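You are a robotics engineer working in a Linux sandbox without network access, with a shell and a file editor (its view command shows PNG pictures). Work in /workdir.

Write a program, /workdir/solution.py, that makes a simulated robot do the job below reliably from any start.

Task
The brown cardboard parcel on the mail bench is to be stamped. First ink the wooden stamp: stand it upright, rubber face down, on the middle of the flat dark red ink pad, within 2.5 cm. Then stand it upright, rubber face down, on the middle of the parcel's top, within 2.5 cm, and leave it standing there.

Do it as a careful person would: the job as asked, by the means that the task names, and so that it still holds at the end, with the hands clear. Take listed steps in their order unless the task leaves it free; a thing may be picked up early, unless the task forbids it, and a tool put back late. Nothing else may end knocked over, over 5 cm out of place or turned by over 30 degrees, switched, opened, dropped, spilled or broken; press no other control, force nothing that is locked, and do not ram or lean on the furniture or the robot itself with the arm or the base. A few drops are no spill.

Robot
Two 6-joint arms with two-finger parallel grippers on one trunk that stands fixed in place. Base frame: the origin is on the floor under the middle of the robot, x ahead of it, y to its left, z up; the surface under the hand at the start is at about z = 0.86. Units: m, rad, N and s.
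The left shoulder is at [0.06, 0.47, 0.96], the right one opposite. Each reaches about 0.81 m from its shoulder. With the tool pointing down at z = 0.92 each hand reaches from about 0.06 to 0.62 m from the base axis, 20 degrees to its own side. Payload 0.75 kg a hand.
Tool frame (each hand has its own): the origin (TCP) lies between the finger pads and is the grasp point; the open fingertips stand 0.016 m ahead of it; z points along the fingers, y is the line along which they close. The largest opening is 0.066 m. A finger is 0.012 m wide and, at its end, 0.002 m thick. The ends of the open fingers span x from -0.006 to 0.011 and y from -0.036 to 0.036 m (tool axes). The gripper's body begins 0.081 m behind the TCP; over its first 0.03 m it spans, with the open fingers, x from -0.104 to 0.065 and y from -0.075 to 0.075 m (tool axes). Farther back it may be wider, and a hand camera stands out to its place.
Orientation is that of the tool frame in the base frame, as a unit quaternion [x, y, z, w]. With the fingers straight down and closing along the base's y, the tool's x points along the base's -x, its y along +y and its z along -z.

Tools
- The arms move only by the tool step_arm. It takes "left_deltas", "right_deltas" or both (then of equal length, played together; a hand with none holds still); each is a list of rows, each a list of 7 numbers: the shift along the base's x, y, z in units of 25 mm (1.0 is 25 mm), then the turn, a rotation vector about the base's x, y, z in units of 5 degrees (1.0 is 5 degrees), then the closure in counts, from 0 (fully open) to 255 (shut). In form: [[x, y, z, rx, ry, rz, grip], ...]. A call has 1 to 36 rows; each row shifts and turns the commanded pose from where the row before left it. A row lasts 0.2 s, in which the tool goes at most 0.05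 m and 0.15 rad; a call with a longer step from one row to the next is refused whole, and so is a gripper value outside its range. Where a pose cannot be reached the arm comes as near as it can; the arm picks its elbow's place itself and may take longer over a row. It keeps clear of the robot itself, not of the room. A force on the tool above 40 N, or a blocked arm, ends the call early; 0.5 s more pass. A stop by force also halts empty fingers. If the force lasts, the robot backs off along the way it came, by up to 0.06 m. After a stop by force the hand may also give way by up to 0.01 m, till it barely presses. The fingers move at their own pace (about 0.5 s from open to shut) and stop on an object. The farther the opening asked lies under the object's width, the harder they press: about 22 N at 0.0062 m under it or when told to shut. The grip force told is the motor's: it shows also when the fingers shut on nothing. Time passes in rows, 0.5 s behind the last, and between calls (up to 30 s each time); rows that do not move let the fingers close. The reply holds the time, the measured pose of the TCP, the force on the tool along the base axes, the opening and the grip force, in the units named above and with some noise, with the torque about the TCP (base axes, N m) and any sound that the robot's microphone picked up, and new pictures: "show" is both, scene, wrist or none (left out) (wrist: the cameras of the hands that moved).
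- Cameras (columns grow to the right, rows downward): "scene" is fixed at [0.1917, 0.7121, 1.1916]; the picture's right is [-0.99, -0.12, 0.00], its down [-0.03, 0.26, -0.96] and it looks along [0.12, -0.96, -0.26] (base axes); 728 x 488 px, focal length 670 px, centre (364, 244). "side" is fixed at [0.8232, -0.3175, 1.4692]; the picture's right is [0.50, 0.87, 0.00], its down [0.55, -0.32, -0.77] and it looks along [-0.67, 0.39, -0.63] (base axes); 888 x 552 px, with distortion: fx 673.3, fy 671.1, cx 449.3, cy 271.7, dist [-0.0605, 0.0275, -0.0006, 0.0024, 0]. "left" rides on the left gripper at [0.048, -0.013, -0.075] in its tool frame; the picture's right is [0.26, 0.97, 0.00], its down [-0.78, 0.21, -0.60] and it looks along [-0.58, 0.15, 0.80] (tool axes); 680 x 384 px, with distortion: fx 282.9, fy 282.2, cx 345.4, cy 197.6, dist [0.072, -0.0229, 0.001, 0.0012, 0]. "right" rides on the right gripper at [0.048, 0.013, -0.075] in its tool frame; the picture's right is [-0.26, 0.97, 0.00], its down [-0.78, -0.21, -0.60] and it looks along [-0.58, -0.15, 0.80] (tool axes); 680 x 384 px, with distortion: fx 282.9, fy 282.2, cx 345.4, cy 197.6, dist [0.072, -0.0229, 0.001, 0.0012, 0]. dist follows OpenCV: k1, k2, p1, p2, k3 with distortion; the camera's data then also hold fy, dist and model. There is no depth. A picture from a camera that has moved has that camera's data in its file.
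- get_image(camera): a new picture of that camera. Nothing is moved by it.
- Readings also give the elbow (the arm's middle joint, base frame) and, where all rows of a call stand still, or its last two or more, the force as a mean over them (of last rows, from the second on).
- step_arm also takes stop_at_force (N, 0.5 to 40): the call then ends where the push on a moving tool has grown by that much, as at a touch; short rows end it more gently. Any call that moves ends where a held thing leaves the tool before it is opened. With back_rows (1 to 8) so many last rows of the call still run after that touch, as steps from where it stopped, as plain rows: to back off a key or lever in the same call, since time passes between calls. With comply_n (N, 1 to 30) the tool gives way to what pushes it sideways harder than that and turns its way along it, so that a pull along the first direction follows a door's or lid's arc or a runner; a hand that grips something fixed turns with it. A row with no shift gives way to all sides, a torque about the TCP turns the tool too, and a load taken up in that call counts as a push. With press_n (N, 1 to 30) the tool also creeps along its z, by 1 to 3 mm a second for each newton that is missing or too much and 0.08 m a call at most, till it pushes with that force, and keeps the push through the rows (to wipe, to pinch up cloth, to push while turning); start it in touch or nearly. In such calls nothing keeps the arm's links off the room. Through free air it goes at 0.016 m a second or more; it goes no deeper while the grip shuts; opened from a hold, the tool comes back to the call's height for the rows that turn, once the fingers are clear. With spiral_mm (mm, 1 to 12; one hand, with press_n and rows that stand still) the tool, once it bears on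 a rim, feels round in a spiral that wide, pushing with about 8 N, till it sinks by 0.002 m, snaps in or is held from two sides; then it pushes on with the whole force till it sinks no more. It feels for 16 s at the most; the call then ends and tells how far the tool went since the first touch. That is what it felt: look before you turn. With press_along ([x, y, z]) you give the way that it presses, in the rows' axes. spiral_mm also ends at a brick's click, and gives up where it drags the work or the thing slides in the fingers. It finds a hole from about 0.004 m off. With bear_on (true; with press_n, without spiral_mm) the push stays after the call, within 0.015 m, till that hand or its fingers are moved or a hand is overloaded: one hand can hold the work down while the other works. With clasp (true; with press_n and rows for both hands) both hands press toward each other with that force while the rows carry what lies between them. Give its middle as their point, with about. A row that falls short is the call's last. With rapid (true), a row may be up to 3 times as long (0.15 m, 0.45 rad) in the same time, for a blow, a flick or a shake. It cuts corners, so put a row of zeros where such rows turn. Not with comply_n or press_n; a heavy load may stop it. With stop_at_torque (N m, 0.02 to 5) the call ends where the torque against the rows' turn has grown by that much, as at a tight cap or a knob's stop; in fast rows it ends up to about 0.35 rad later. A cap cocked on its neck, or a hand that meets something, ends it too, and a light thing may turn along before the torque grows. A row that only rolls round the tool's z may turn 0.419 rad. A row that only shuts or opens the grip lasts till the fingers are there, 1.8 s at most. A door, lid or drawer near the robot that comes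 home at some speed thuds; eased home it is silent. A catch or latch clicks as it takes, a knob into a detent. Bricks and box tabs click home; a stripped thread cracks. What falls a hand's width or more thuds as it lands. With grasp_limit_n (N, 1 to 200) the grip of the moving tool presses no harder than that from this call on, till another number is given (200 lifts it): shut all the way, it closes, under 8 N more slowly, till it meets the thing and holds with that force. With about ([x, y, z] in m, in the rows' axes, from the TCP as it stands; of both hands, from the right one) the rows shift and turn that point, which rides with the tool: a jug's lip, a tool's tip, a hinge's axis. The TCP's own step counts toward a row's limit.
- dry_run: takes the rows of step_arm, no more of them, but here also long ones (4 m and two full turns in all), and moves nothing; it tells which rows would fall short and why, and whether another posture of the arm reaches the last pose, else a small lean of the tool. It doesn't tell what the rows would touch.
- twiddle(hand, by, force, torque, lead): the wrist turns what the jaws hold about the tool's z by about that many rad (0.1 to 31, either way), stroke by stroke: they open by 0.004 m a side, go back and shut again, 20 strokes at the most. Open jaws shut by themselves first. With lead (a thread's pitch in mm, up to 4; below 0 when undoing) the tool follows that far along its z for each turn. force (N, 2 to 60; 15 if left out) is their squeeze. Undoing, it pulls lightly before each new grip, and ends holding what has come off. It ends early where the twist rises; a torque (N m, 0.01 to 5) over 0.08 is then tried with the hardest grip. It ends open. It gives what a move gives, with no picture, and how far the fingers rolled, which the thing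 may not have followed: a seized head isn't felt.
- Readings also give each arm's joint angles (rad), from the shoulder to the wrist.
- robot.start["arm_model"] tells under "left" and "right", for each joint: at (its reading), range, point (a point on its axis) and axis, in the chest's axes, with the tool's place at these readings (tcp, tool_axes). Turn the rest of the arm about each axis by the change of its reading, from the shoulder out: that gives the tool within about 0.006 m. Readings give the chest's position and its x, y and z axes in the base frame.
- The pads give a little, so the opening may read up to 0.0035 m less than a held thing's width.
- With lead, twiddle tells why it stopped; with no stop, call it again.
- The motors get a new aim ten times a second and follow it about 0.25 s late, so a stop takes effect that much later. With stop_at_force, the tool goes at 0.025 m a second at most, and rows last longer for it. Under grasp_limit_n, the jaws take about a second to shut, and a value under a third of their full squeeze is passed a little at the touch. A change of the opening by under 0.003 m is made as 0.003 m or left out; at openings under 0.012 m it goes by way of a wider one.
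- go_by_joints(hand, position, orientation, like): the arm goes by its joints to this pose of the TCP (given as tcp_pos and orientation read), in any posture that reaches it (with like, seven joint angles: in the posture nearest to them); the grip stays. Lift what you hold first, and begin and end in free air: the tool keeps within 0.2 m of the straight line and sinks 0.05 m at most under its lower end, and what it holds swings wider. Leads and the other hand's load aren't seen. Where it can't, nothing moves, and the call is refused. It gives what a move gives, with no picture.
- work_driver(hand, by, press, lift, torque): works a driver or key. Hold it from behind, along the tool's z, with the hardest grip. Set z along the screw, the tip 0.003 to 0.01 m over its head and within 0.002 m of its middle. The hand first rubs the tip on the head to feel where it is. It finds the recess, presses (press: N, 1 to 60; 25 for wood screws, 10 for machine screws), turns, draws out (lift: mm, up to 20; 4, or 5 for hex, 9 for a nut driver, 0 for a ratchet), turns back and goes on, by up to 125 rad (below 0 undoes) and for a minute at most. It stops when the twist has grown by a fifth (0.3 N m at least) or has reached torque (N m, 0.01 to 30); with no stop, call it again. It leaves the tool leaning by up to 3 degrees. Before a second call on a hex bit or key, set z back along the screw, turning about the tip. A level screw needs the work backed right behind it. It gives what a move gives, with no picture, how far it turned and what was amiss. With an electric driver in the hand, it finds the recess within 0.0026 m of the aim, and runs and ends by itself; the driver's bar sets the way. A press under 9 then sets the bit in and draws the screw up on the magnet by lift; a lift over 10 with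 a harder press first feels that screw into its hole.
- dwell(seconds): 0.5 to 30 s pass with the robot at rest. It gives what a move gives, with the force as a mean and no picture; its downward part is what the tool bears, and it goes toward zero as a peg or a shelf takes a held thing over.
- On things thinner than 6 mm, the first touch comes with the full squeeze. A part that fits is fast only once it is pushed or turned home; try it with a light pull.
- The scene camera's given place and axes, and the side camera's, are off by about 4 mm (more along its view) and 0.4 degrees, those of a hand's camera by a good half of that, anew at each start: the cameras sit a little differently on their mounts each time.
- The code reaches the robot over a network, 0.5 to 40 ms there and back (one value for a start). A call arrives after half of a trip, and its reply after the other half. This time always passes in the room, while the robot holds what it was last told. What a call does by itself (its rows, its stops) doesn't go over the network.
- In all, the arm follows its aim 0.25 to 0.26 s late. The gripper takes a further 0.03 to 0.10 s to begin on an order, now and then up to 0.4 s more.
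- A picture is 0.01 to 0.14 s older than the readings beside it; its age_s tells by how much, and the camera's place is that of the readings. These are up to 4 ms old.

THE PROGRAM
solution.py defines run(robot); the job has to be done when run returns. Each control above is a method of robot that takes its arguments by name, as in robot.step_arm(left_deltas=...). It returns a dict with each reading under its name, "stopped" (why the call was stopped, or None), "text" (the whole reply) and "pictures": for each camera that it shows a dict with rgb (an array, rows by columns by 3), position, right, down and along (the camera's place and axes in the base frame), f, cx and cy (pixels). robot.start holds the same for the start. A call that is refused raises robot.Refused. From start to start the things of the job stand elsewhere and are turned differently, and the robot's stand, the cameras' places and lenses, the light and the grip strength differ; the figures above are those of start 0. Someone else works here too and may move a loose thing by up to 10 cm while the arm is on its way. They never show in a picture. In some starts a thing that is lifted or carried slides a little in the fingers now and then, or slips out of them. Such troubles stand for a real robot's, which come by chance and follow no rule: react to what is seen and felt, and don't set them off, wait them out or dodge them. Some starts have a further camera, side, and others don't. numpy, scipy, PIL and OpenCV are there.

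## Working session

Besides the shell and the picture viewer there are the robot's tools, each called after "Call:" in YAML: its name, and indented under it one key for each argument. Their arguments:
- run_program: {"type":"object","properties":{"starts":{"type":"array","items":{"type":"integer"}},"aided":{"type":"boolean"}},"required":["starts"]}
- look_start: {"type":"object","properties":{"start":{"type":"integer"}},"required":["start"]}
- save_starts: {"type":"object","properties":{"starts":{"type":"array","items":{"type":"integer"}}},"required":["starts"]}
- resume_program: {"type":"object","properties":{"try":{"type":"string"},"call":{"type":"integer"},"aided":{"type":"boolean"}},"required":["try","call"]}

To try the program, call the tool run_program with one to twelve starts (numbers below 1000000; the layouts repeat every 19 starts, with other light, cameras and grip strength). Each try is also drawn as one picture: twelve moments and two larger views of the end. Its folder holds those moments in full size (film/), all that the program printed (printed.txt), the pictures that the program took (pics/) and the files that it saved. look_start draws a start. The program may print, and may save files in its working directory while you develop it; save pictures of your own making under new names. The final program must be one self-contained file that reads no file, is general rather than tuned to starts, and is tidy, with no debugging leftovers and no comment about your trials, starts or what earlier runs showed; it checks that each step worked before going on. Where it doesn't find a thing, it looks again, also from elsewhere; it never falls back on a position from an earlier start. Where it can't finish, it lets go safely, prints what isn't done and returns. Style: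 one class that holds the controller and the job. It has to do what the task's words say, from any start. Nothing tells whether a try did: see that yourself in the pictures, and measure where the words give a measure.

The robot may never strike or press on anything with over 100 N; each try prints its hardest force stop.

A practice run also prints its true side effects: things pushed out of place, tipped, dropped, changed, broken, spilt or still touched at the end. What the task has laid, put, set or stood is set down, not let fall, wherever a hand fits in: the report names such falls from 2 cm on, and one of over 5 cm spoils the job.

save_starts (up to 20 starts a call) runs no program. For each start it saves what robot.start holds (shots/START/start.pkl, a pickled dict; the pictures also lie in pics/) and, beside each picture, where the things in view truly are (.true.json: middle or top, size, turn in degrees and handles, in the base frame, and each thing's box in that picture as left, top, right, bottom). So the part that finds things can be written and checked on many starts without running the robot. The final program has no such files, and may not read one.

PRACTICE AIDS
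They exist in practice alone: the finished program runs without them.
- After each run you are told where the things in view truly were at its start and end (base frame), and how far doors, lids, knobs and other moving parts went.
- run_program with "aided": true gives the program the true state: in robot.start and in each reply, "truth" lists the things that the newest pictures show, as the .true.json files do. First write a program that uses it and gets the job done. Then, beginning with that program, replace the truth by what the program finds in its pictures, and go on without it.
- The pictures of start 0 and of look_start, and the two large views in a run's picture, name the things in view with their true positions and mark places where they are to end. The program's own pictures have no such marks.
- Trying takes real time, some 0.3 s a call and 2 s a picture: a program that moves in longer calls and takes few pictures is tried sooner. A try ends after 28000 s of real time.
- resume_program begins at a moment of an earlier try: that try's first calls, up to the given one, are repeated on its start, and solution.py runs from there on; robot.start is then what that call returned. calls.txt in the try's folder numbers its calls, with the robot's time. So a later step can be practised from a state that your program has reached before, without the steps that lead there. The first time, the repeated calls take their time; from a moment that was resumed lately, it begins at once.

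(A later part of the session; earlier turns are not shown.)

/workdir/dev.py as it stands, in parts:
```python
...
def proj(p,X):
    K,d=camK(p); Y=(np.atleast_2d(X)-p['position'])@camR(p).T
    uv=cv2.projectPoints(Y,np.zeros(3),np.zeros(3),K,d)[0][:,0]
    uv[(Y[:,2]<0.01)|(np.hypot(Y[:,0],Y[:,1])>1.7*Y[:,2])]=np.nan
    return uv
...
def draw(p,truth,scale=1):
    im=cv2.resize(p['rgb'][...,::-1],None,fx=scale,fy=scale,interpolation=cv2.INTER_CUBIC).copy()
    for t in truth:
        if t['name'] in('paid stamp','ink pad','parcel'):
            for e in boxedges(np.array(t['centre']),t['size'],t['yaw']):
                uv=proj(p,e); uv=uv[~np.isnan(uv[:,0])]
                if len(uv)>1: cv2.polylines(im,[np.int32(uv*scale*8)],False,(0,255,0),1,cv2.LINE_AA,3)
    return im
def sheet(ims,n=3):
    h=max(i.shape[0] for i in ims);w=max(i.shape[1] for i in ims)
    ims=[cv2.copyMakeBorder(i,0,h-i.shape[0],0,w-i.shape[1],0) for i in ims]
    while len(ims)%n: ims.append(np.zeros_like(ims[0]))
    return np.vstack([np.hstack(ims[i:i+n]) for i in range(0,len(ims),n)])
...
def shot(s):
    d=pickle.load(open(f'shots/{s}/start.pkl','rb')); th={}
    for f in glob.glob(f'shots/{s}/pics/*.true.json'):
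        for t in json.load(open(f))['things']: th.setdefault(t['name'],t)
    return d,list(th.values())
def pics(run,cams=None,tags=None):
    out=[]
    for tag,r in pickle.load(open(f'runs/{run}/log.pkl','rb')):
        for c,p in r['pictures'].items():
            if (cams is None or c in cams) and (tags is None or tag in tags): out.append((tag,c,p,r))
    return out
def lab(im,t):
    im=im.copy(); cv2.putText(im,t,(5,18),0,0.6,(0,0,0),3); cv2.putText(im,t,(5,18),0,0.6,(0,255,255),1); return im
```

View /workdir/tmp/o.png

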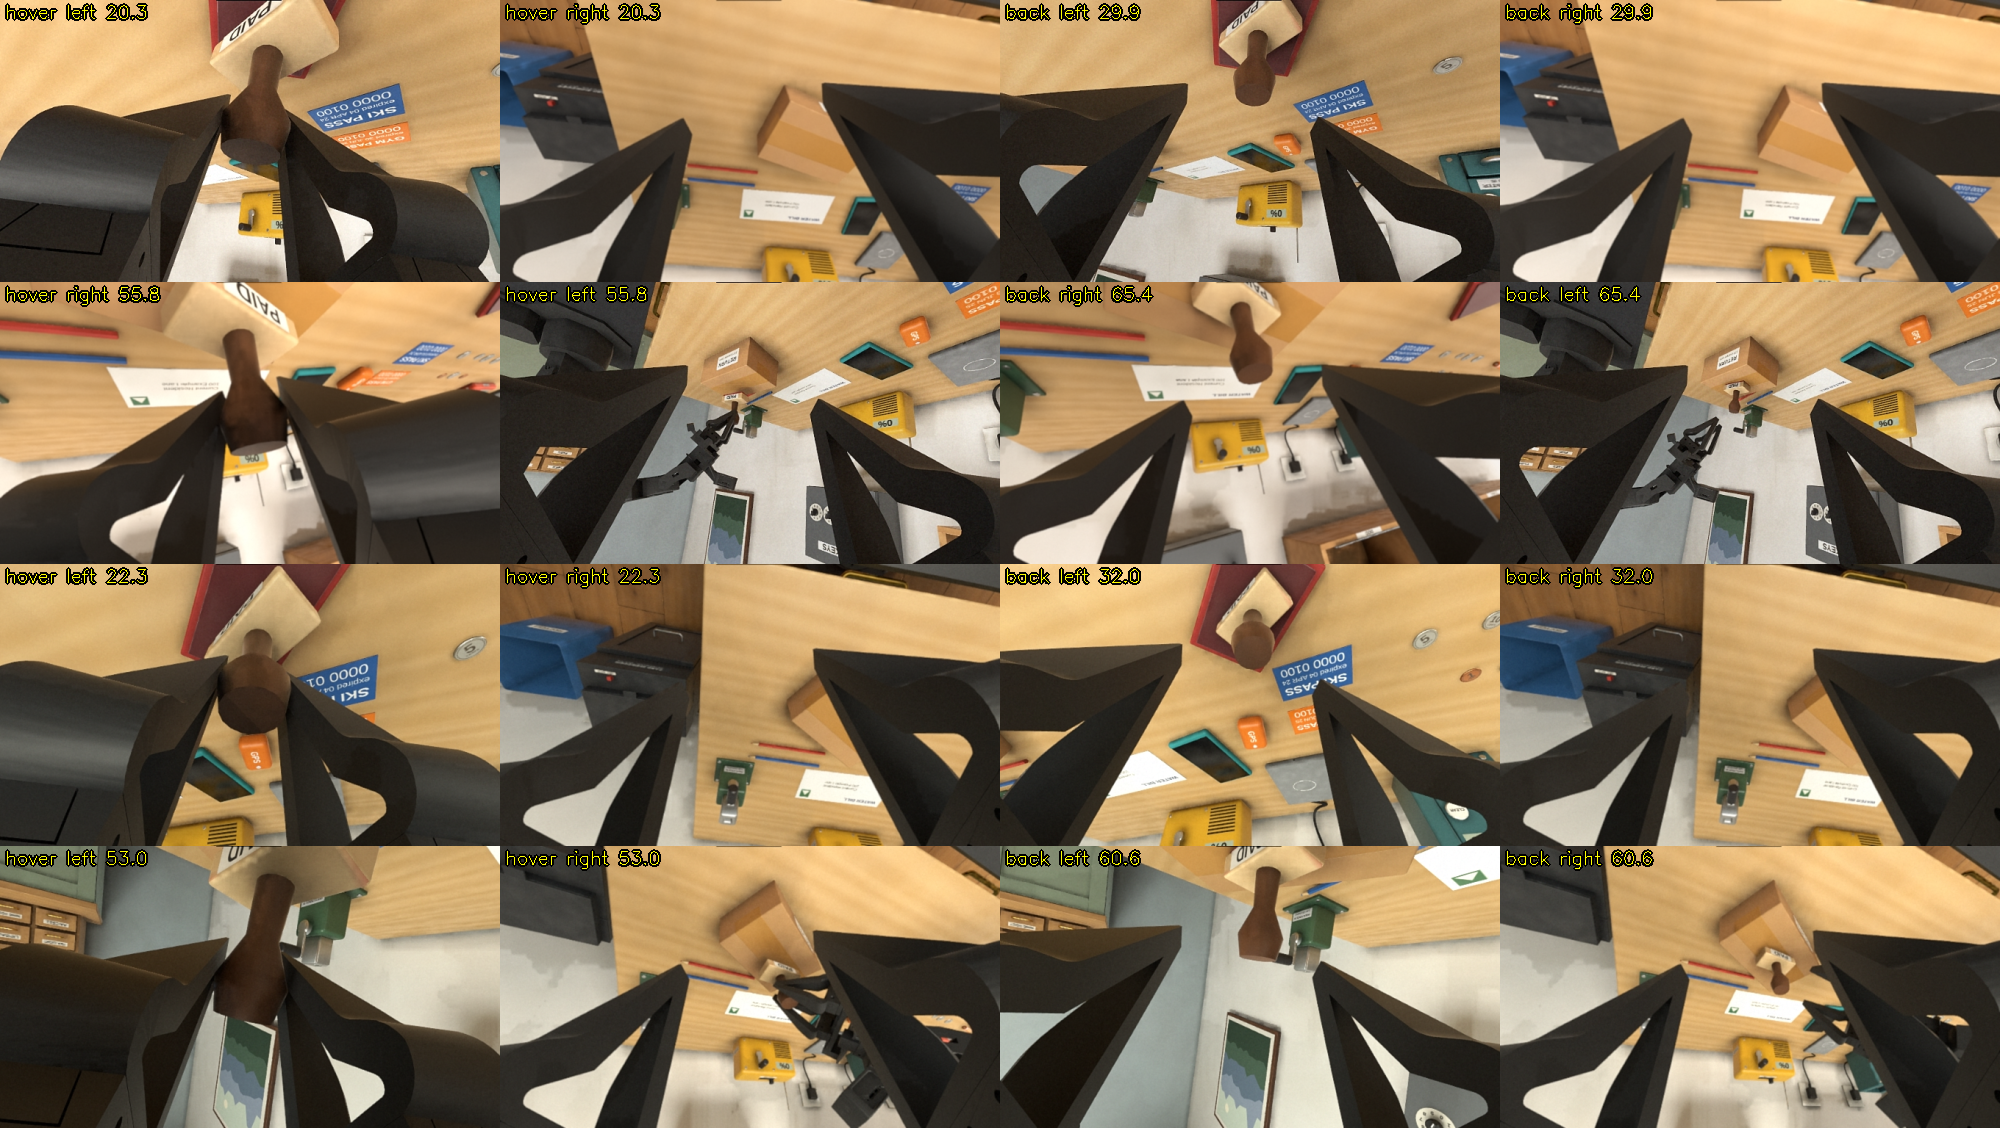

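```bash
cd /workdir; cat > stats.py <<'E'
from dev import *
import matplotlib
E
python3 -c "import matplotlib" ; cat > stats.py <<'E'
from dev import *
def hullmask(p,X,er):
    uv=proj(p,X); m=np.zeros(p['rgb'].shape[:2],np.uint8)
    if np.isnan(uv).any(): return m>0
    cv2.fillConvexPoly(m,cv2.convexHull(np.int32(uv)),1)
    k=np.ones((2*abs(er)+1,)*2,np.uint8)
    return (cv2.erode(m,k) if er>0 else cv2.dilate(m,k))>0
def box(t,z0,z1,sx=None,sy=None):
    R=Ro.from_euler('z',t['yaw'],degrees=True).as_matrix()[:2,:2]
    s=np.array([sx or t['size'][0],sy or t['size'][1]])/2
    return np.array([np.r_[t['centre'][:2]+R@(s*[i,j]),z] for i in(-1,1) for j in(-1,1) for z in(z0,z1)])
def tablecol(p):
    g=np.mgrid[0.22:0.55:0.01,-0.35:0.4:0.01].reshape(2,-1).T
    uv=proj(p,np.c_[g,np.full(len(g),0.86)]); H,W=p['rgb'].shape[:2]
    ok=(uv[:,0]>0)&(uv[:,0]<W-1)&(uv[:,1]>0)&(uv[:,1]<H-1)
    c=p['rgb'][uv[ok,1].astype(int),uv[ok,0].astype(int)].astype(float)
    c=c[(c[:,0]>110)&(c[:,0]>c[:,2]*1.1)]
    return np.median(c,0)
D={k:[] for k in('table','ptop','pside','felt','knob')}
cols=dict(table=(0,200,200),ptop=(0,200,0),pside=(200,100,0),felt=(0,0,255),knob=(255,0,255))
for s in range(80):
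    d,T=shot(s); T={t['name']:t for t in T}
    for cam in('scene','side'):
        p=d['pictures'][cam]; tc=tablecol(p); im=cv2.GaussianBlur(p['rgb'].astype(np.float32),(0,0),1)
        L=np.log((im+4)/(tc+4)); F=np.dstack([L.mean(2),L[...,0]-L[...,1],L[...,1]-L[...,2]])
        P,I,S=T['parcel'],T['ink pad'],T['paid stamp']
        pm=hullmask(p,box(P,.86,.93),-6); sm=hullmask(p,box(S,.86,.932),-6); im_=hullmask(p,box(I,.86,.872),-6)
        top=hullmask(p,box(P,.93,.93),6)&~sm; side=hullmask(p,box(P,.86,.93),6)&~hullmask(p,box(P,.93,.93),-6)&~sm
        tab=hullmask(p,np.array([[.23,-.3,.86],[.47,-.3,.86],[.47,.3,.86],[.23,.3,.86]]),6)&~pm&~sm&~im_
        felt=hullmask(p,box(I,.872,.872),7)&~sm&~pm
        kn=hullmask(p,box(S,.905,.93,.02,.02),-5)&(F[...,0]<-0.6)&~pm&~im_
        for k,m in dict(table=tab,ptop=top,pside=side,felt=felt,knob=kn).items():
            f=F[m&(im[...,0]-im[...,2]>8)]
            if len(f): D[k].append(f[np.random.randint(0,len(f),100)])
    if s<6: print(s,[tablecol(d['pictures'][c]) for c in d['pictures']])
ims=[]
for (i,j,lo,hi) in[(1,0,(-.3,-2.2),(1.1,.5)),(1,2,(-.3,-.6),(1.1,.8)),(2,0,(-.6,-2.2),(.8,.5))]:
    im=np.full((650,650,3),255,np.uint8)
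    for k in D:
        f=np.vstack(D[k]); u=np.clip(((f[:,i]-lo[0])/(hi[0]-lo[0])*650).astype(int),0,649); v=np.clip(((hi[1]-f[:,j])/(hi[1]-lo[1])*650).astype(int),0,649)
        im[v,u]=cols[k]
    for x in np.arange(-2.2,1.2,.2):
        u=int((x-lo[0])/(hi[0]-lo[0])*650); v=int((hi[1]-x)/(hi[1]-lo[1])*650)
        cv2.line(im,(u,0),(u,649),(200,200,200)); cv2.line(im,(0,v),(649,v),(200,200,200))
        cv2.putText(im,f'{x:.1f}',(u,640),0,.4,0); cv2.putText(im,f'{x:.1f}',(0,v),0,.4,0)
    ims.append(lab(im,f'x={"L RG GB".split()[i]} y={"L RG GB".split()[j]}'))
cv2.imwrite('tmp/o.png',np.hstack(ims))
for k in D: print(k,np.round(np.percentile(np.vstack(D[k]),[2,10,50,90,98],axis=0).T,2).tolist())
E
python3 stats.py
```

```text
0 [array([212., 167., 114.]), array([221., 174., 117.]), array([243., 201., 142.]), array([235., 192., 141.])]
1 [array([246., 191., 135.]), array([216., 168., 119.]), array([237., 196., 141.]), array([219., 181., 135.])]
2 [array([207., 173., 128.]), array([199., 160., 111.]), array([211., 176., 125.]), array([217., 182., 132.])]
3 [array([193., 156., 109.]), array([206., 156., 103.]), array([208., 166., 112.]), array([212., 167., 112.])]
4 [array([196., 149., 105.]), array([183., 151., 106.]), array([211., 176., 126.]), array([218., 177., 123.])]
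5 [array([224., 188., 135.]), array([207., 174., 125.]), array([227., 197., 143.]), array([248., 213., 153.])]
table [[-0.32, -0.05, 0.08, 0.16, 0.21], [-0.11, -0.06, -0.01, 0.01, 0.02], [-0.09, -0.06, -0.01, 0.02, 0.05]]
ptop [[-0.37, -0.3, -0.17, -0.04, 0.16], [-0.06, 0.03, 0.06, 0.11, 0.13], [-0.15, -0.01, 0.06, 0.24, 0.28]]
pside [[-1.03, -0.91, -0.72, -0.22, 0.05], [-0.11, 0.04, 0.17, 0.22, 0.24], [-0.22, -0.05, 0.15, 0.23, 0.37]]
felt [[-0.94, -0.83, -0.5, -0.21, -0.12], [-0.05, -0.01, 0.16, 0.4, 0.48], [-0.37, -0.36, -0.33, -0.29, -0.27]]
knob [[-1.4, -1.3, -1.07, -0.68, -0.62], [0.02, 0.1, 0.21, 0.27, 0.3], [-0.14, -0.05, 0.09, 0.18, 0.24]]Traceback (most recent call last):
  File "<string>", line 1, in <module>
    import matplotlib
ModuleNotFoundError: No module named 'matplotlib'
```

View /workdir/tmp/o.png

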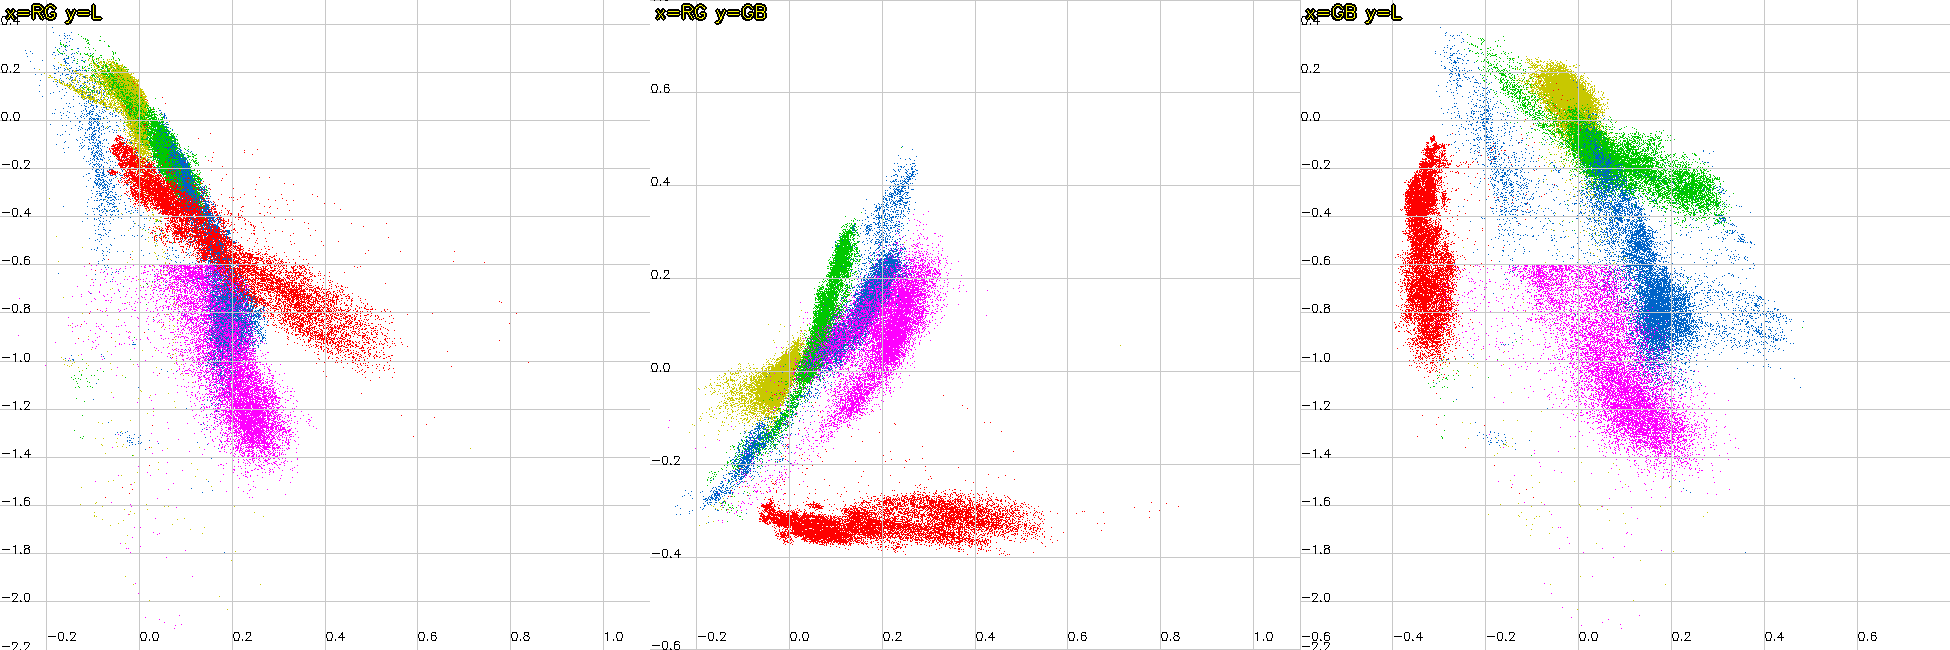

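```bash
cd /workdir && ls && cat exp2.py && cat dev.py
```

```text
crop.py
dev.py
exp2.py
exp_base.py
mont.py
pics
runs
shots
solution.py
start0
stats.py
summ.py
tmp
import pickle, numpy as np, cv2
from scipy.spatial.transform import Rotation
HANDS=('left','right')
class Job:
    def __init__(s,robot):
        s.robot=robot; s.reply=robot.start; s.LOG=[]; s.T={}; s.tag='start'
        s.sh={}; s.cmd={}; s.grip={h:0 for h in HANDS}
        for h in HANDS:
            m=robot.start['arm_model'][h]; P=np.array(m['point'])
            s.sh[h]=P[1]+robot.start['chest position']
            s.L=(np.linalg.norm(P[3]-P[1]),np.linalg.norm(P[5]-P[3]),np.linalg.norm(P[5]-m['tcp']))
            s.cmd[h]=s.measured(h)
        s.note(robot.start)
    def note(s,r):
        for t in r.get('truth',[]): s.T[t['name']]=t
        q=dict(r); q['truth']=[t for t in r.get('truth',[]) if t['name'] in('paid stamp','ink pad','parcel')]
        s.LOG.append((s.tag,q))
    def radial(s,h,p): return np.arctan2(p[1]-s.sh[h][1],p[0]-s.sh[h][0])
    def rot(s,h,v): return Rotation.from_euler('ZXY',[s.radial(h,v)+v[3],v[4],np.pi-v[5]])
    def measured(s,h):
        p=np.array(s.reply[h+'_tcp_pos']); R=Rotation.from_quat(s.reply[h+'_orientation'])
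        a,b,c=(Rotation.from_euler('z',-s.radial(h,p))*R*Rotation.from_euler('y',np.pi)).as_euler('ZXY')
        return np.r_[p,a,b,-c]
    def joints(s,h,v):
        R=s.rot(h,v).as_matrix(); w=v[:3]-s.L[2]*R[:,2]-s.sh[h]
        d=np.linalg.norm(w); az=np.arctan2(w[1],w[0]); el=np.arctan2(w[2],np.hypot(w[0],w[1]))
        low=np.arccos(np.clip((d*d+s.L[1]**2-s.L[0]**2)/(2*d*s.L[1]),-1,1))
        F=Rotation.from_euler('ZY',[az,np.pi/2-(el-low)]).as_matrix()
        M=F.T@R
        return d,np.arctan2(M[1,2],M[0,2]),np.arccos(np.clip(M[2,2],-1,1)),np.arctan2(M[2,1],-M[2,0])
    def dodge(s,h,v):
        v=np.array(v,float); u=v[:2]-s.sh[h][:2]; u/=np.linalg.norm(u)
        while s.joints(h,v)[0]>0.601: v[:2]-=u*0.001
        return v
    def sync(s,h,v):
        t0=s.reply['clock']
        r=s.robot.go_by_joints(hand=h,position=list(v[:3]),orientation=list(s.rot(h,v).as_quat()))
        s.reply=r; s.note(r); s.cmd[h]=v; print('sync',h,r['clock']-t0,np.round((s.measured(h)-v)*1000,1),[x for x in r['text'].split('\n') if not x.startswith(('clock','left_','right_','chest','left joints allow','right joints allow','stops so far'))])
    def pose(s,h,p,tilt,swing=0,roll=0): return s.dodge(h,np.r_[p,swing,roll,tilt])
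    def move(s,h,*goals,v=0.025,hold=2,grip=None,show='none',**k):
        if grip is not None: s.grip[h]=grip
        path=[s.cmd[h]]
        for g in goals:
            a=path[-1]; n=int(max(1,np.ceil(np.linalg.norm(g[:3]-a[:3])/v),np.ceil((np.abs(g[3:]-a[3:]).sum()+abs(s.radial(h,g)-s.radial(h,a)))/0.1)))
            path+=[s.dodge(h,a+(g-a)*i/n) for i in range(1,n+1)]
        rows=[list((b[:3]-a[:3])/0.025)+list(np.degrees((s.rot(h,b)*s.rot(h,a).inv()).as_rotvec())/5)+[s.grip[h]] for a,b in zip(path,path[1:])]+[[0]*6+[s.grip[h]]]*hold
        for i in range(0,len(rows),36):
            r=s.robot.step_arm(**{h+'_deltas':rows[i:i+36]},show=show if i+36>=len(rows) else 'none',**k)
            s.reply=r; s.note(r)
            ex=[x for x in r['text'].split('\n') if not x.startswith(('clock','left_','right_','chest','left joints allow','right joints allow','stops so far'))]
            if ex: print('!!',r['clock'],ex)
            if r['stopped'] or any('out of reach' in x for x in r):
                s.cmd[h]=s.measured(h); print('   FELL SHORT',s.reply[h+'_joint angles']); return False
        s.cmd[h]=path[-1]; return True
    def settle(s,h,p,n=4,tol=0.002):
        for _ in range(n):
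            e=p-s.measured(h)[:3]
            if np.linalg.norm(e)<tol: break
            s.move(h,s.cmd[h]+np.r_[e,0,0,0],hold=1)
    def look(s,tag,cams):
        s.tag=tag
        for c in cams:
            r=s.robot.get_image(camera=c); s.note({**s.reply,**r})
        s.tag=''; s.say(tag,s.act)
    def say(s,tag,h):
        t=s.T['paid stamp']; m=s.measured(h)
        print(f"{s.reply['clock']:6.1f} {tag:9s} {h:5s} tcp",np.round(m[:3],4),'ang',np.round(np.degrees(m[3:])),'lag',np.round((m-s.cmd[h])[:3]*1000,1),'open',s.reply[h+'_opening'],'| stamp-tcp',np.round((np.array(t['centre'])-m[:3])*1000),t['yaw'],t['tilt'],'| stamp',t['centre'],'pad',s.T['ink pad']['centre'][:2],'parcel',s.T['parcel']['centre'][:2],'q',s.reply[h+'_joint angles'][4:])
    def at(s,n):
        t=s.T[n]; return np.r_[t['centre'][:2],t['foot_top_z'][0 if n=='paid stamp' else 1]]
    def plan(s,a,b):
        best=None
        for h in HANDS:
            for t in np.radians(np.arange(10,72,4)):
                if all(s.joints(h,np.r_[p+[0,0,0.075],0,0,t])[0]<0.596 for p in(a,b)):
                    if best is None or t<best[1]: best=(h,t)
                    break
        return best or ('left',np.radians(70))
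    def park(s,h):
        c=s.cmd[h].copy(); c[2]=max(c[2],1.08)
        s.move(h,c,s.pose(h,s.sh[h]+[0.2,-0.1*np.sign(s.sh[h][1]),0.17],0))
    def spot(s,h,p,maxd=0.5):
        d=p[:2]-s.sh[h][:2]; n=np.linalg.norm(d); r=min(n-0.18,maxd)
        look=np.arctan2(n-r+0.05,1.21-p[2])
        c=s.cmd[h].copy(); c[2]=max(c[2],1.08)
        s.move(h,c,s.pose(h,np.r_[s.sh[h][:2]+d/n*r,1.14],look-np.radians(20)))
    def leg(s,name):
        a,b=s.at('paid stamp'),s.at(name); h,t=s.plan(a,b); o=HANDS[h=='left']; s.act=h
        print('== leg',name,h,np.degrees(t))
        s.park(o)
        for k in range(3):
            a=s.at('paid stamp'); g=s.pose(h,a+[0,0,0.058],t); ax=s.rot(h,g).apply([0,0,1])
            c=s.cmd[h].copy(); c[2]=max(c[2],1.05)
            pre=s.dodge(h,g-np.r_[ax*0.075,0,0,0]); up=pre.copy(); up[2]=1.05
            s.move(h,c,up,pre); s.look('pre',[h,'scene','side'])
            if np.linalg.norm(s.at('paid stamp')-a)<0.01: break
        s.move(h,s.dodge(h,g-np.r_[ax*0.035,0,0,0]),v=0.012); s.look('near',[h])
        s.move(h,g,v=0.012); s.settle(h,g[:3]); s.look('at',[h])
        s.move(h,s.cmd[h],grip=255,hold=4); s.say('shut',h)
        c=s.cmd[h].copy(); c[2]=b[2]+0.058+0.04
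        s.move(h,c)
        if s.reply[h+'_opening']<0.012: return False
        s.look('lift',[h,'side'])
        if name=='parcel': s.spot(o,b,0.40)
        for k in range(3):
            b=s.at(name)
            ok=s.move(h,s.pose(h,b+[0,0,0.058+0.04],t),v=0.02)
            s.look('hover',[h,o,'scene','side'])
            if s.reply[h+'_opening']<0.012: return False
            if np.linalg.norm(s.at(name)-b)<0.01: break
        s.move(h,s.pose(h,b+[0,0,0.058+0.008],t),v=0.008)
        for k in range(12):
            z=s.measured(h)[2]; s.move(h,s.cmd[h]-[0,0,0.004,0,0,0],hold=1)
            dz=z-s.measured(h)[2]
            print('     step',round(dz*1000,1),s.reply[h+'_force'],round(s.measured(h)[2]-b[2],4))
            if dz<0.0012: break
        s.look('down',[h])
        s.move(h,s.cmd[h]+[0,0,0.004,0,0,0],hold=1)
        s.move(h,s.cmd[h],grip=0,hold=3); s.say('open',h)
        ax=s.rot(h,s.cmd[h]).apply([0,0,1])
        s.move(h,s.dodge(h,s.cmd[h]+np.r_[-ax*0.06+[0,0,0.025],0,0,0]),v=0.012)
        s.look('back',[h,o,'scene','side'])
        print('RESULT',name,np.round((s.at('paid stamp')-s.at(name))*1000),s.T['paid stamp']['tilt'])
        return True
def run(robot):
    j=Job(robot); j.act='left'
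    try:
        for h in HANDS: j.sync(h,j.pose(h,j.cmd[h][:3],0))
        for name in('ink pad','parcel'):
            for k in range(3):
                if j.leg(name): break
                j.move(j.act,j.cmd[j.act],hold=4); j.look('dropped',['left','right','scene','side'])
                j.move(j.act,j.cmd[j.act]+[0,0,0.05,0,0,0],grip=0)
                if j.T['paid stamp']['tilt']>20:
                    for h in HANDS:
                        j.park(HANDS[h=='left']); j.spot(h,j.at('paid stamp')); j.look('lying',[h,'scene','side'])
                    return
        j.park('left'); j.park('right'); j.look('end',['scene','side'])
    finally:
        pickle.dump(j.LOG,open('log.pkl','wb'))
import numpy as np, cv2, pickle
from scipy.spatial.transform import Rotation as Ro
def camK(p):
    K=np.array([[p['f'],0,p['cx']],[0,p.get('fy',p['f']),p['cy']],[0,0,1.]])
    return K,np.array(p.get('dist',np.zeros(5)),float)
def camR(p):
    M=np.array([p['right'],p['down'],p['along']]); u,_,vt=np.linalg.svd(M); return u@vt
def proj(p,X):
    K,d=camK(p); Y=(np.atleast_2d(X)-p['position'])@camR(p).T
    uv=cv2.projectPoints(Y,np.zeros(3),np.zeros(3),K,d)[0][:,0]
    uv[(Y[:,2]<0.01)|(np.hypot(Y[:,0],Y[:,1])>1.7*Y[:,2])]=np.nan
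    return uv
def boxedges(c,size,yaw,n=10):
    R=Ro.from_euler('z',yaw,degrees=True).as_matrix()
    V=np.array([[i,j,k] for i in(-1,1) for j in(-1,1) for k in(-1,1)])
    E=[]
    for a in range(8):
        for b in range(a+1,8):
            if np.abs(V[a]-V[b]).sum()==2:
                E.append(np.linspace(V[a],V[b],n)*np.array(size)/2@R.T+c)
    return E
def draw(p,truth,scale=1):
    im=cv2.resize(p['rgb'][...,::-1],None,fx=scale,fy=scale,interpolation=cv2.INTER_CUBIC).copy()
    for t in truth:
        if t['name'] in('paid stamp','ink pad','parcel'):
            for e in boxedges(np.array(t['centre']),t['size'],t['yaw']):
                uv=proj(p,e); uv=uv[~np.isnan(uv[:,0])]
                if len(uv)>1: cv2.polylines(im,[np.int32(uv*scale*8)],False,(0,255,0),1,cv2.LINE_AA,3)
    return im
def sheet(ims,n=3):
    h=max(i.shape[0] for i in ims);w=max(i.shape[1] for i in ims)
    ims=[cv2.copyMakeBorder(i,0,h-i.shape[0],0,w-i.shape[1],0) for i in ims]
    while len(ims)%n: ims.append(np.zeros_like(ims[0]))
    return np.vstack([np.hstack(ims[i:i+n]) for i in range(0,len(ims),n)])
import json,glob
def shot(s):
    d=pickle.load(open(f'shots/{s}/start.pkl','rb')); th={}
    for f in glob.glob(f'shots/{s}/pics/*.true.json'):
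        for t in json.load(open(f))['things']: th.setdefault(t['name'],t)
    return d,list(th.values())
def pics(run,cams=None,tags=None):
    out=[]
    for tag,r in pickle.load(open(f'runs/{run}/log.pkl','rb')):
        for c,p in r['pictures'].items():
            if (cams is None or c in cams) and (tags is None or tag in tags): out.append((tag,c,p,r))
    return out
def lab(im,t):
    im=im.copy(); cv2.putText(im,t,(5,18),0,0.6,(0,0,0),3); cv2.putText(im,t,(5,18),0,0.6,(0,255,255),1); return im
```

```bash
cd /workdir && cat stats.py; ls runs runs/008_start0 runs/008_start0/pics | head -60; cat shots/0/pics/000_side.true.json; cat shots/0/pics/000_side.json
```

```text
from dev import *
def hullmask(p,X,er):
    uv=proj(p,X); m=np.zeros(p['rgb'].shape[:2],np.uint8)
    if np.isnan(uv).any(): return m>0
    cv2.fillConvexPoly(m,cv2.convexHull(np.int32(uv)),1)
    k=np.ones((2*abs(er)+1,)*2,np.uint8)
    return (cv2.erode(m,k) if er>0 else cv2.dilate(m,k))>0
def box(t,z0,z1,sx=None,sy=None):
    R=Ro.from_euler('z',t['yaw'],degrees=True).as_matrix()[:2,:2]
    s=np.array([sx or t['size'][0],sy or t['size'][1]])/2
    return np.array([np.r_[t['centre'][:2]+R@(s*[i,j]),z] for i in(-1,1) for j in(-1,1) for z in(z0,z1)])
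def tablecol(p):
    g=np.mgrid[0.22:0.55:0.01,-0.35:0.4:0.01].reshape(2,-1).T
    uv=proj(p,np.c_[g,np.full(len(g),0.86)]); H,W=p['rgb'].shape[:2]
    ok=(uv[:,0]>0)&(uv[:,0]<W-1)&(uv[:,1]>0)&(uv[:,1]<H-1)
    c=p['rgb'][uv[ok,1].astype(int),uv[ok,0].astype(int)].astype(float)
    c=c[(c[:,0]>110)&(c[:,0]>c[:,2]*1.1)]
    return np.median(c,0)
D={k:[] for k in('table','ptop','pside','felt','knob')}
cols=dict(table=(0,200,200),ptop=(0,200,0),pside=(200,100,0),felt=(0,0,255),knob=(255,0,255))
for s in range(80):
    d,T=shot(s); T={t['name']:t for t in T}
    for cam in('scene','side'):
        p=d['pictures'][cam]; tc=tablecol(p); im=cv2.GaussianBlur(p['rgb'].astype(np.float32),(0,0),1)
        L=np.log((im+4)/(tc+4)); F=np.dstack([L.mean(2),L[...,0]-L[...,1],L[...,1]-L[...,2]])
        P,I,S=T['parcel'],T['ink pad'],T['paid stamp']
        pm=hullmask(p,box(P,.86,.93),-6); sm=hullmask(p,box(S,.86,.932),-6); im_=hullmask(p,box(I,.86,.872),-6)
        top=hullmask(p,box(P,.93,.93),6)&~sm; side=hullmask(p,box(P,.86,.93),6)&~hullmask(p,box(P,.93,.93),-6)&~sm
        tab=hullmask(p,np.array([[.23,-.3,.86],[.47,-.3,.86],[.47,.3,.86],[.23,.3,.86]]),6)&~pm&~sm&~im_
        felt=hullmask(p,box(I,.872,.872),7)&~sm&~pm
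        kn=hullmask(p,box(S,.905,.93,.02,.02),-5)&(F[...,0]<-0.6)&~pm&~im_
        for k,m in dict(table=tab,ptop=top,pside=side,felt=felt,knob=kn).items():
            f=F[m&(im[...,0]-im[...,2]>8)]
            if len(f): D[k].append(f[np.random.randint(0,len(f),100)])
    if s<6: print(s,[tablecol(d['pictures'][c]) for c in d['pictures']])
ims=[]
for (i,j,lo,hi) in[(1,0,(-.3,-2.2),(1.1,.5)),(1,2,(-.3,-.6),(1.1,.8)),(2,0,(-.6,-2.2),(.8,.5))]:
    im=np.full((650,650,3),255,np.uint8)
    for k in D:
        f=np.vstack(D[k]); u=np.clip(((f[:,i]-lo[0])/(hi[0]-lo[0])*650).astype(int),0,649); v=np.clip(((hi[1]-f[:,j])/(hi[1]-lo[1])*650).astype(int),0,649)
        im[v,u]=cols[k]
    for x in np.arange(-2.2,1.2,.2):
        u=int((x-lo[0])/(hi[0]-lo[0])*650); v=int((hi[1]-x)/(hi[1]-lo[1])*650)
        cv2.line(im,(u,0),(u,649),(200,200,200)); cv2.line(im,(0,v),(649,v),(200,200,200))
        cv2.putText(im,f'{x:.1f}',(u,640),0,.4,0); cv2.putText(im,f'{x:.1f}',(0,v),0,.4,0)
    ims.append(lab(im,f'x={"L RG GB".split()[i]} y={"L RG GB".split()[j]}'))
cv2.imwrite('tmp/o.png',np.hstack(ims))
for k in D: print(k,np.round(np.percentile(np.vstack(D[k]),[2,10,50,90,98],axis=0).T,2).tolist())
runs:
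002_start0
003_start0
007_start0
007_start12
007_start3
008_start0
008_start12
008_start18
008_start3

runs/008_start0:
calls.txt
film
film.png
log.pkl
pics
printed.txt
solution.py

runs/008_start0/pics:
000_left.json
000_left.png
000_right.json
000_right.png
000_scene.json
000_scene.png
000_side.json
000_side.png
006_left.json
006_left.png
007_scene.json
007_scene.png
008_side.json
008_side.png
010_left.json
010_left.png
012_left.json
012_left.png
016_left.json
016_left.png
017_side.json
017_side.png
019_left.json
019_left.png
020_right.json
020_right.png
021_scene.json
021_scene.png
022_side.json
022_side.png
027_left.json
027_left.png
032_left.json
032_left.png
033_right.json
033_right.png
034_scene.json
034_scene.png
035_side.json
{"time_s": 0.0, "things": [{"name": "paid stamp", "centre": [0.331, 0.174, 0.896], "size": [0.06, 0.032, 0.072], "yaw": -90.0, "tilt": 0, "foot_top_z": [0.86, 0.932], "box": [560, 259, 610, 319]}, {"name": "ink pad", "centre": [0.467, 0.11, 0.866], "size": [0.11, 0.08, 0.012], "yaw": -77.0, "tilt": 0, "foot_top_z": [0.86, 0.872], "box": [558, 347, 670, 437]}, {"name": "parcel", "centre": [0.381, -0.154, 0.895], "size": [0.16, 0.11, 0.07], "yaw": 5.0, "tilt": 0, "foot_top_z": [0.86, 0.93], "box": [294, 326, 462, 508]}, {"name": "plastic card", "centre": [0.515, 0.26, 0.861], "size": [0.086, 0.054, 0.001], "yaw": -90.0, "tilt": 0, "foot_top_z": [0.86, 0.861], "box": [693, 344, 776, 399]}, {"name": "stationery drawer", "centre": [0.386, 0.195, 0.735], "handles": [[0.189, 0.195, 0.75]], "moves": "slides", "axis": [-1.0, 0.0, 0.0], "now": 0.0, "shut_open": [0.0, 0.336]}, {"name": "dog tracker", "centre": [0.58, 0.16, 0.87], "size": [0.06, 0.036, 0.02], "yaw": -10.0, "tilt": 0, "foot_top_z": [0.86, 0.88], "box": [691, 410, 749, 465]}, {"name": "colored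 pencil", "centre": [0.52, -0.3, 0.864], "size": [0.164, 0.008, 0.008], "yaw": -90.0, "tilt": 0, "foot_top_z": [0.86, 0.868], "box": [372, 556, 382, 559]}, {"name": "gadget drawer", "centre": [0.386, -0.215, 0.735], "handles": [[0.189, -0.215, 0.75]], "moves": "slides", "axis": [-1.0, 0.0, 0.0], "now": 0.0, "shut_open": [0.0, 0.336]}, {"name": "nickel coin", "centre": [0.509, 0.37, 0.861], "size": [0.021, 0.021, 0.002], "yaw": 123.0, "tilt": 0, "foot_top_z": [0.86, 0.862], "box": [781, 329, 799, 341]}, {"name": "plastic card", "centre": [0.59, 0.26, 0.861], "size": [0.086, 0.054, 0.001], "yaw": -91.0, "tilt": 0, "foot_top_z": [0.86, 0.861], "box": [741, 382, 829, 445]}, {"name": "colored pencil", "centre": [0.56, -0.3, 0.864], "size": [0.164, 0.008, 0.008], "yaw": -90.0, "tilt": 0, "foot_top_z": [0.86, 0.868]}, {"name": "letter", "centre": [0.63, -0.13, 0.861], "size": [0.22, 0.11, 0.001], "yaw": -88.0, "tilt": 0, "foot_top_z": [0.86, 0.861], "box": [503, 511, 623, 560]}, {"name": "phone", "centre": [0.63, 0.07, 0.865], "size": [0.074, 0.148, 0.011], "yaw": -82.0, "tilt": 0, "foot_top_z": [0.86, 0.871], "box": [612, 444, 779, 559]}, {"name": "dime coin", "centre": [0.51, 0.426, 0.861], "size": [0.018, 0.018, 0.002], "yaw": 68.0, "tilt": 0, "foot_top_z": [0.86, 0.861], "box": [811, 316, 826, 326]}]}{"position": [0.8232, -0.3175, 1.4692], "right": [0.4993, 0.8664, 0.0], "down": [0.5488, -0.3163, -0.7738], "along": [-0.6704, 0.3864, -0.6335], "f": 673.3, "cx": 449.3, "cy": 271.7, "fy": 671.1, "dist": [-0.0605, 0.0275, -0.0006, 0.0024, 0], "model": "radial", "age_s": 0.017}
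```

```bash
cd /workdir && cat > v1.py <<'E'
from dev import *
import sys
ims=[]
for s in map(int,sys.argv[1:]):
    d,T=shot(s)
    for c in('scene','side','left','right'):
        p=d['pictures'][c]; im=p['rgb'][...,::-1]; k=480/im.shape[1]
        ims.append(lab(cv2.resize(im,None,fx=k,fy=k,interpolation=cv2.INTER_AREA),f'{s} {c}'))
cv2.imwrite('tmp/o.png',sheet(ims,4))
E
python v1.py 0 1 2 5
```

```text
(no output)
```

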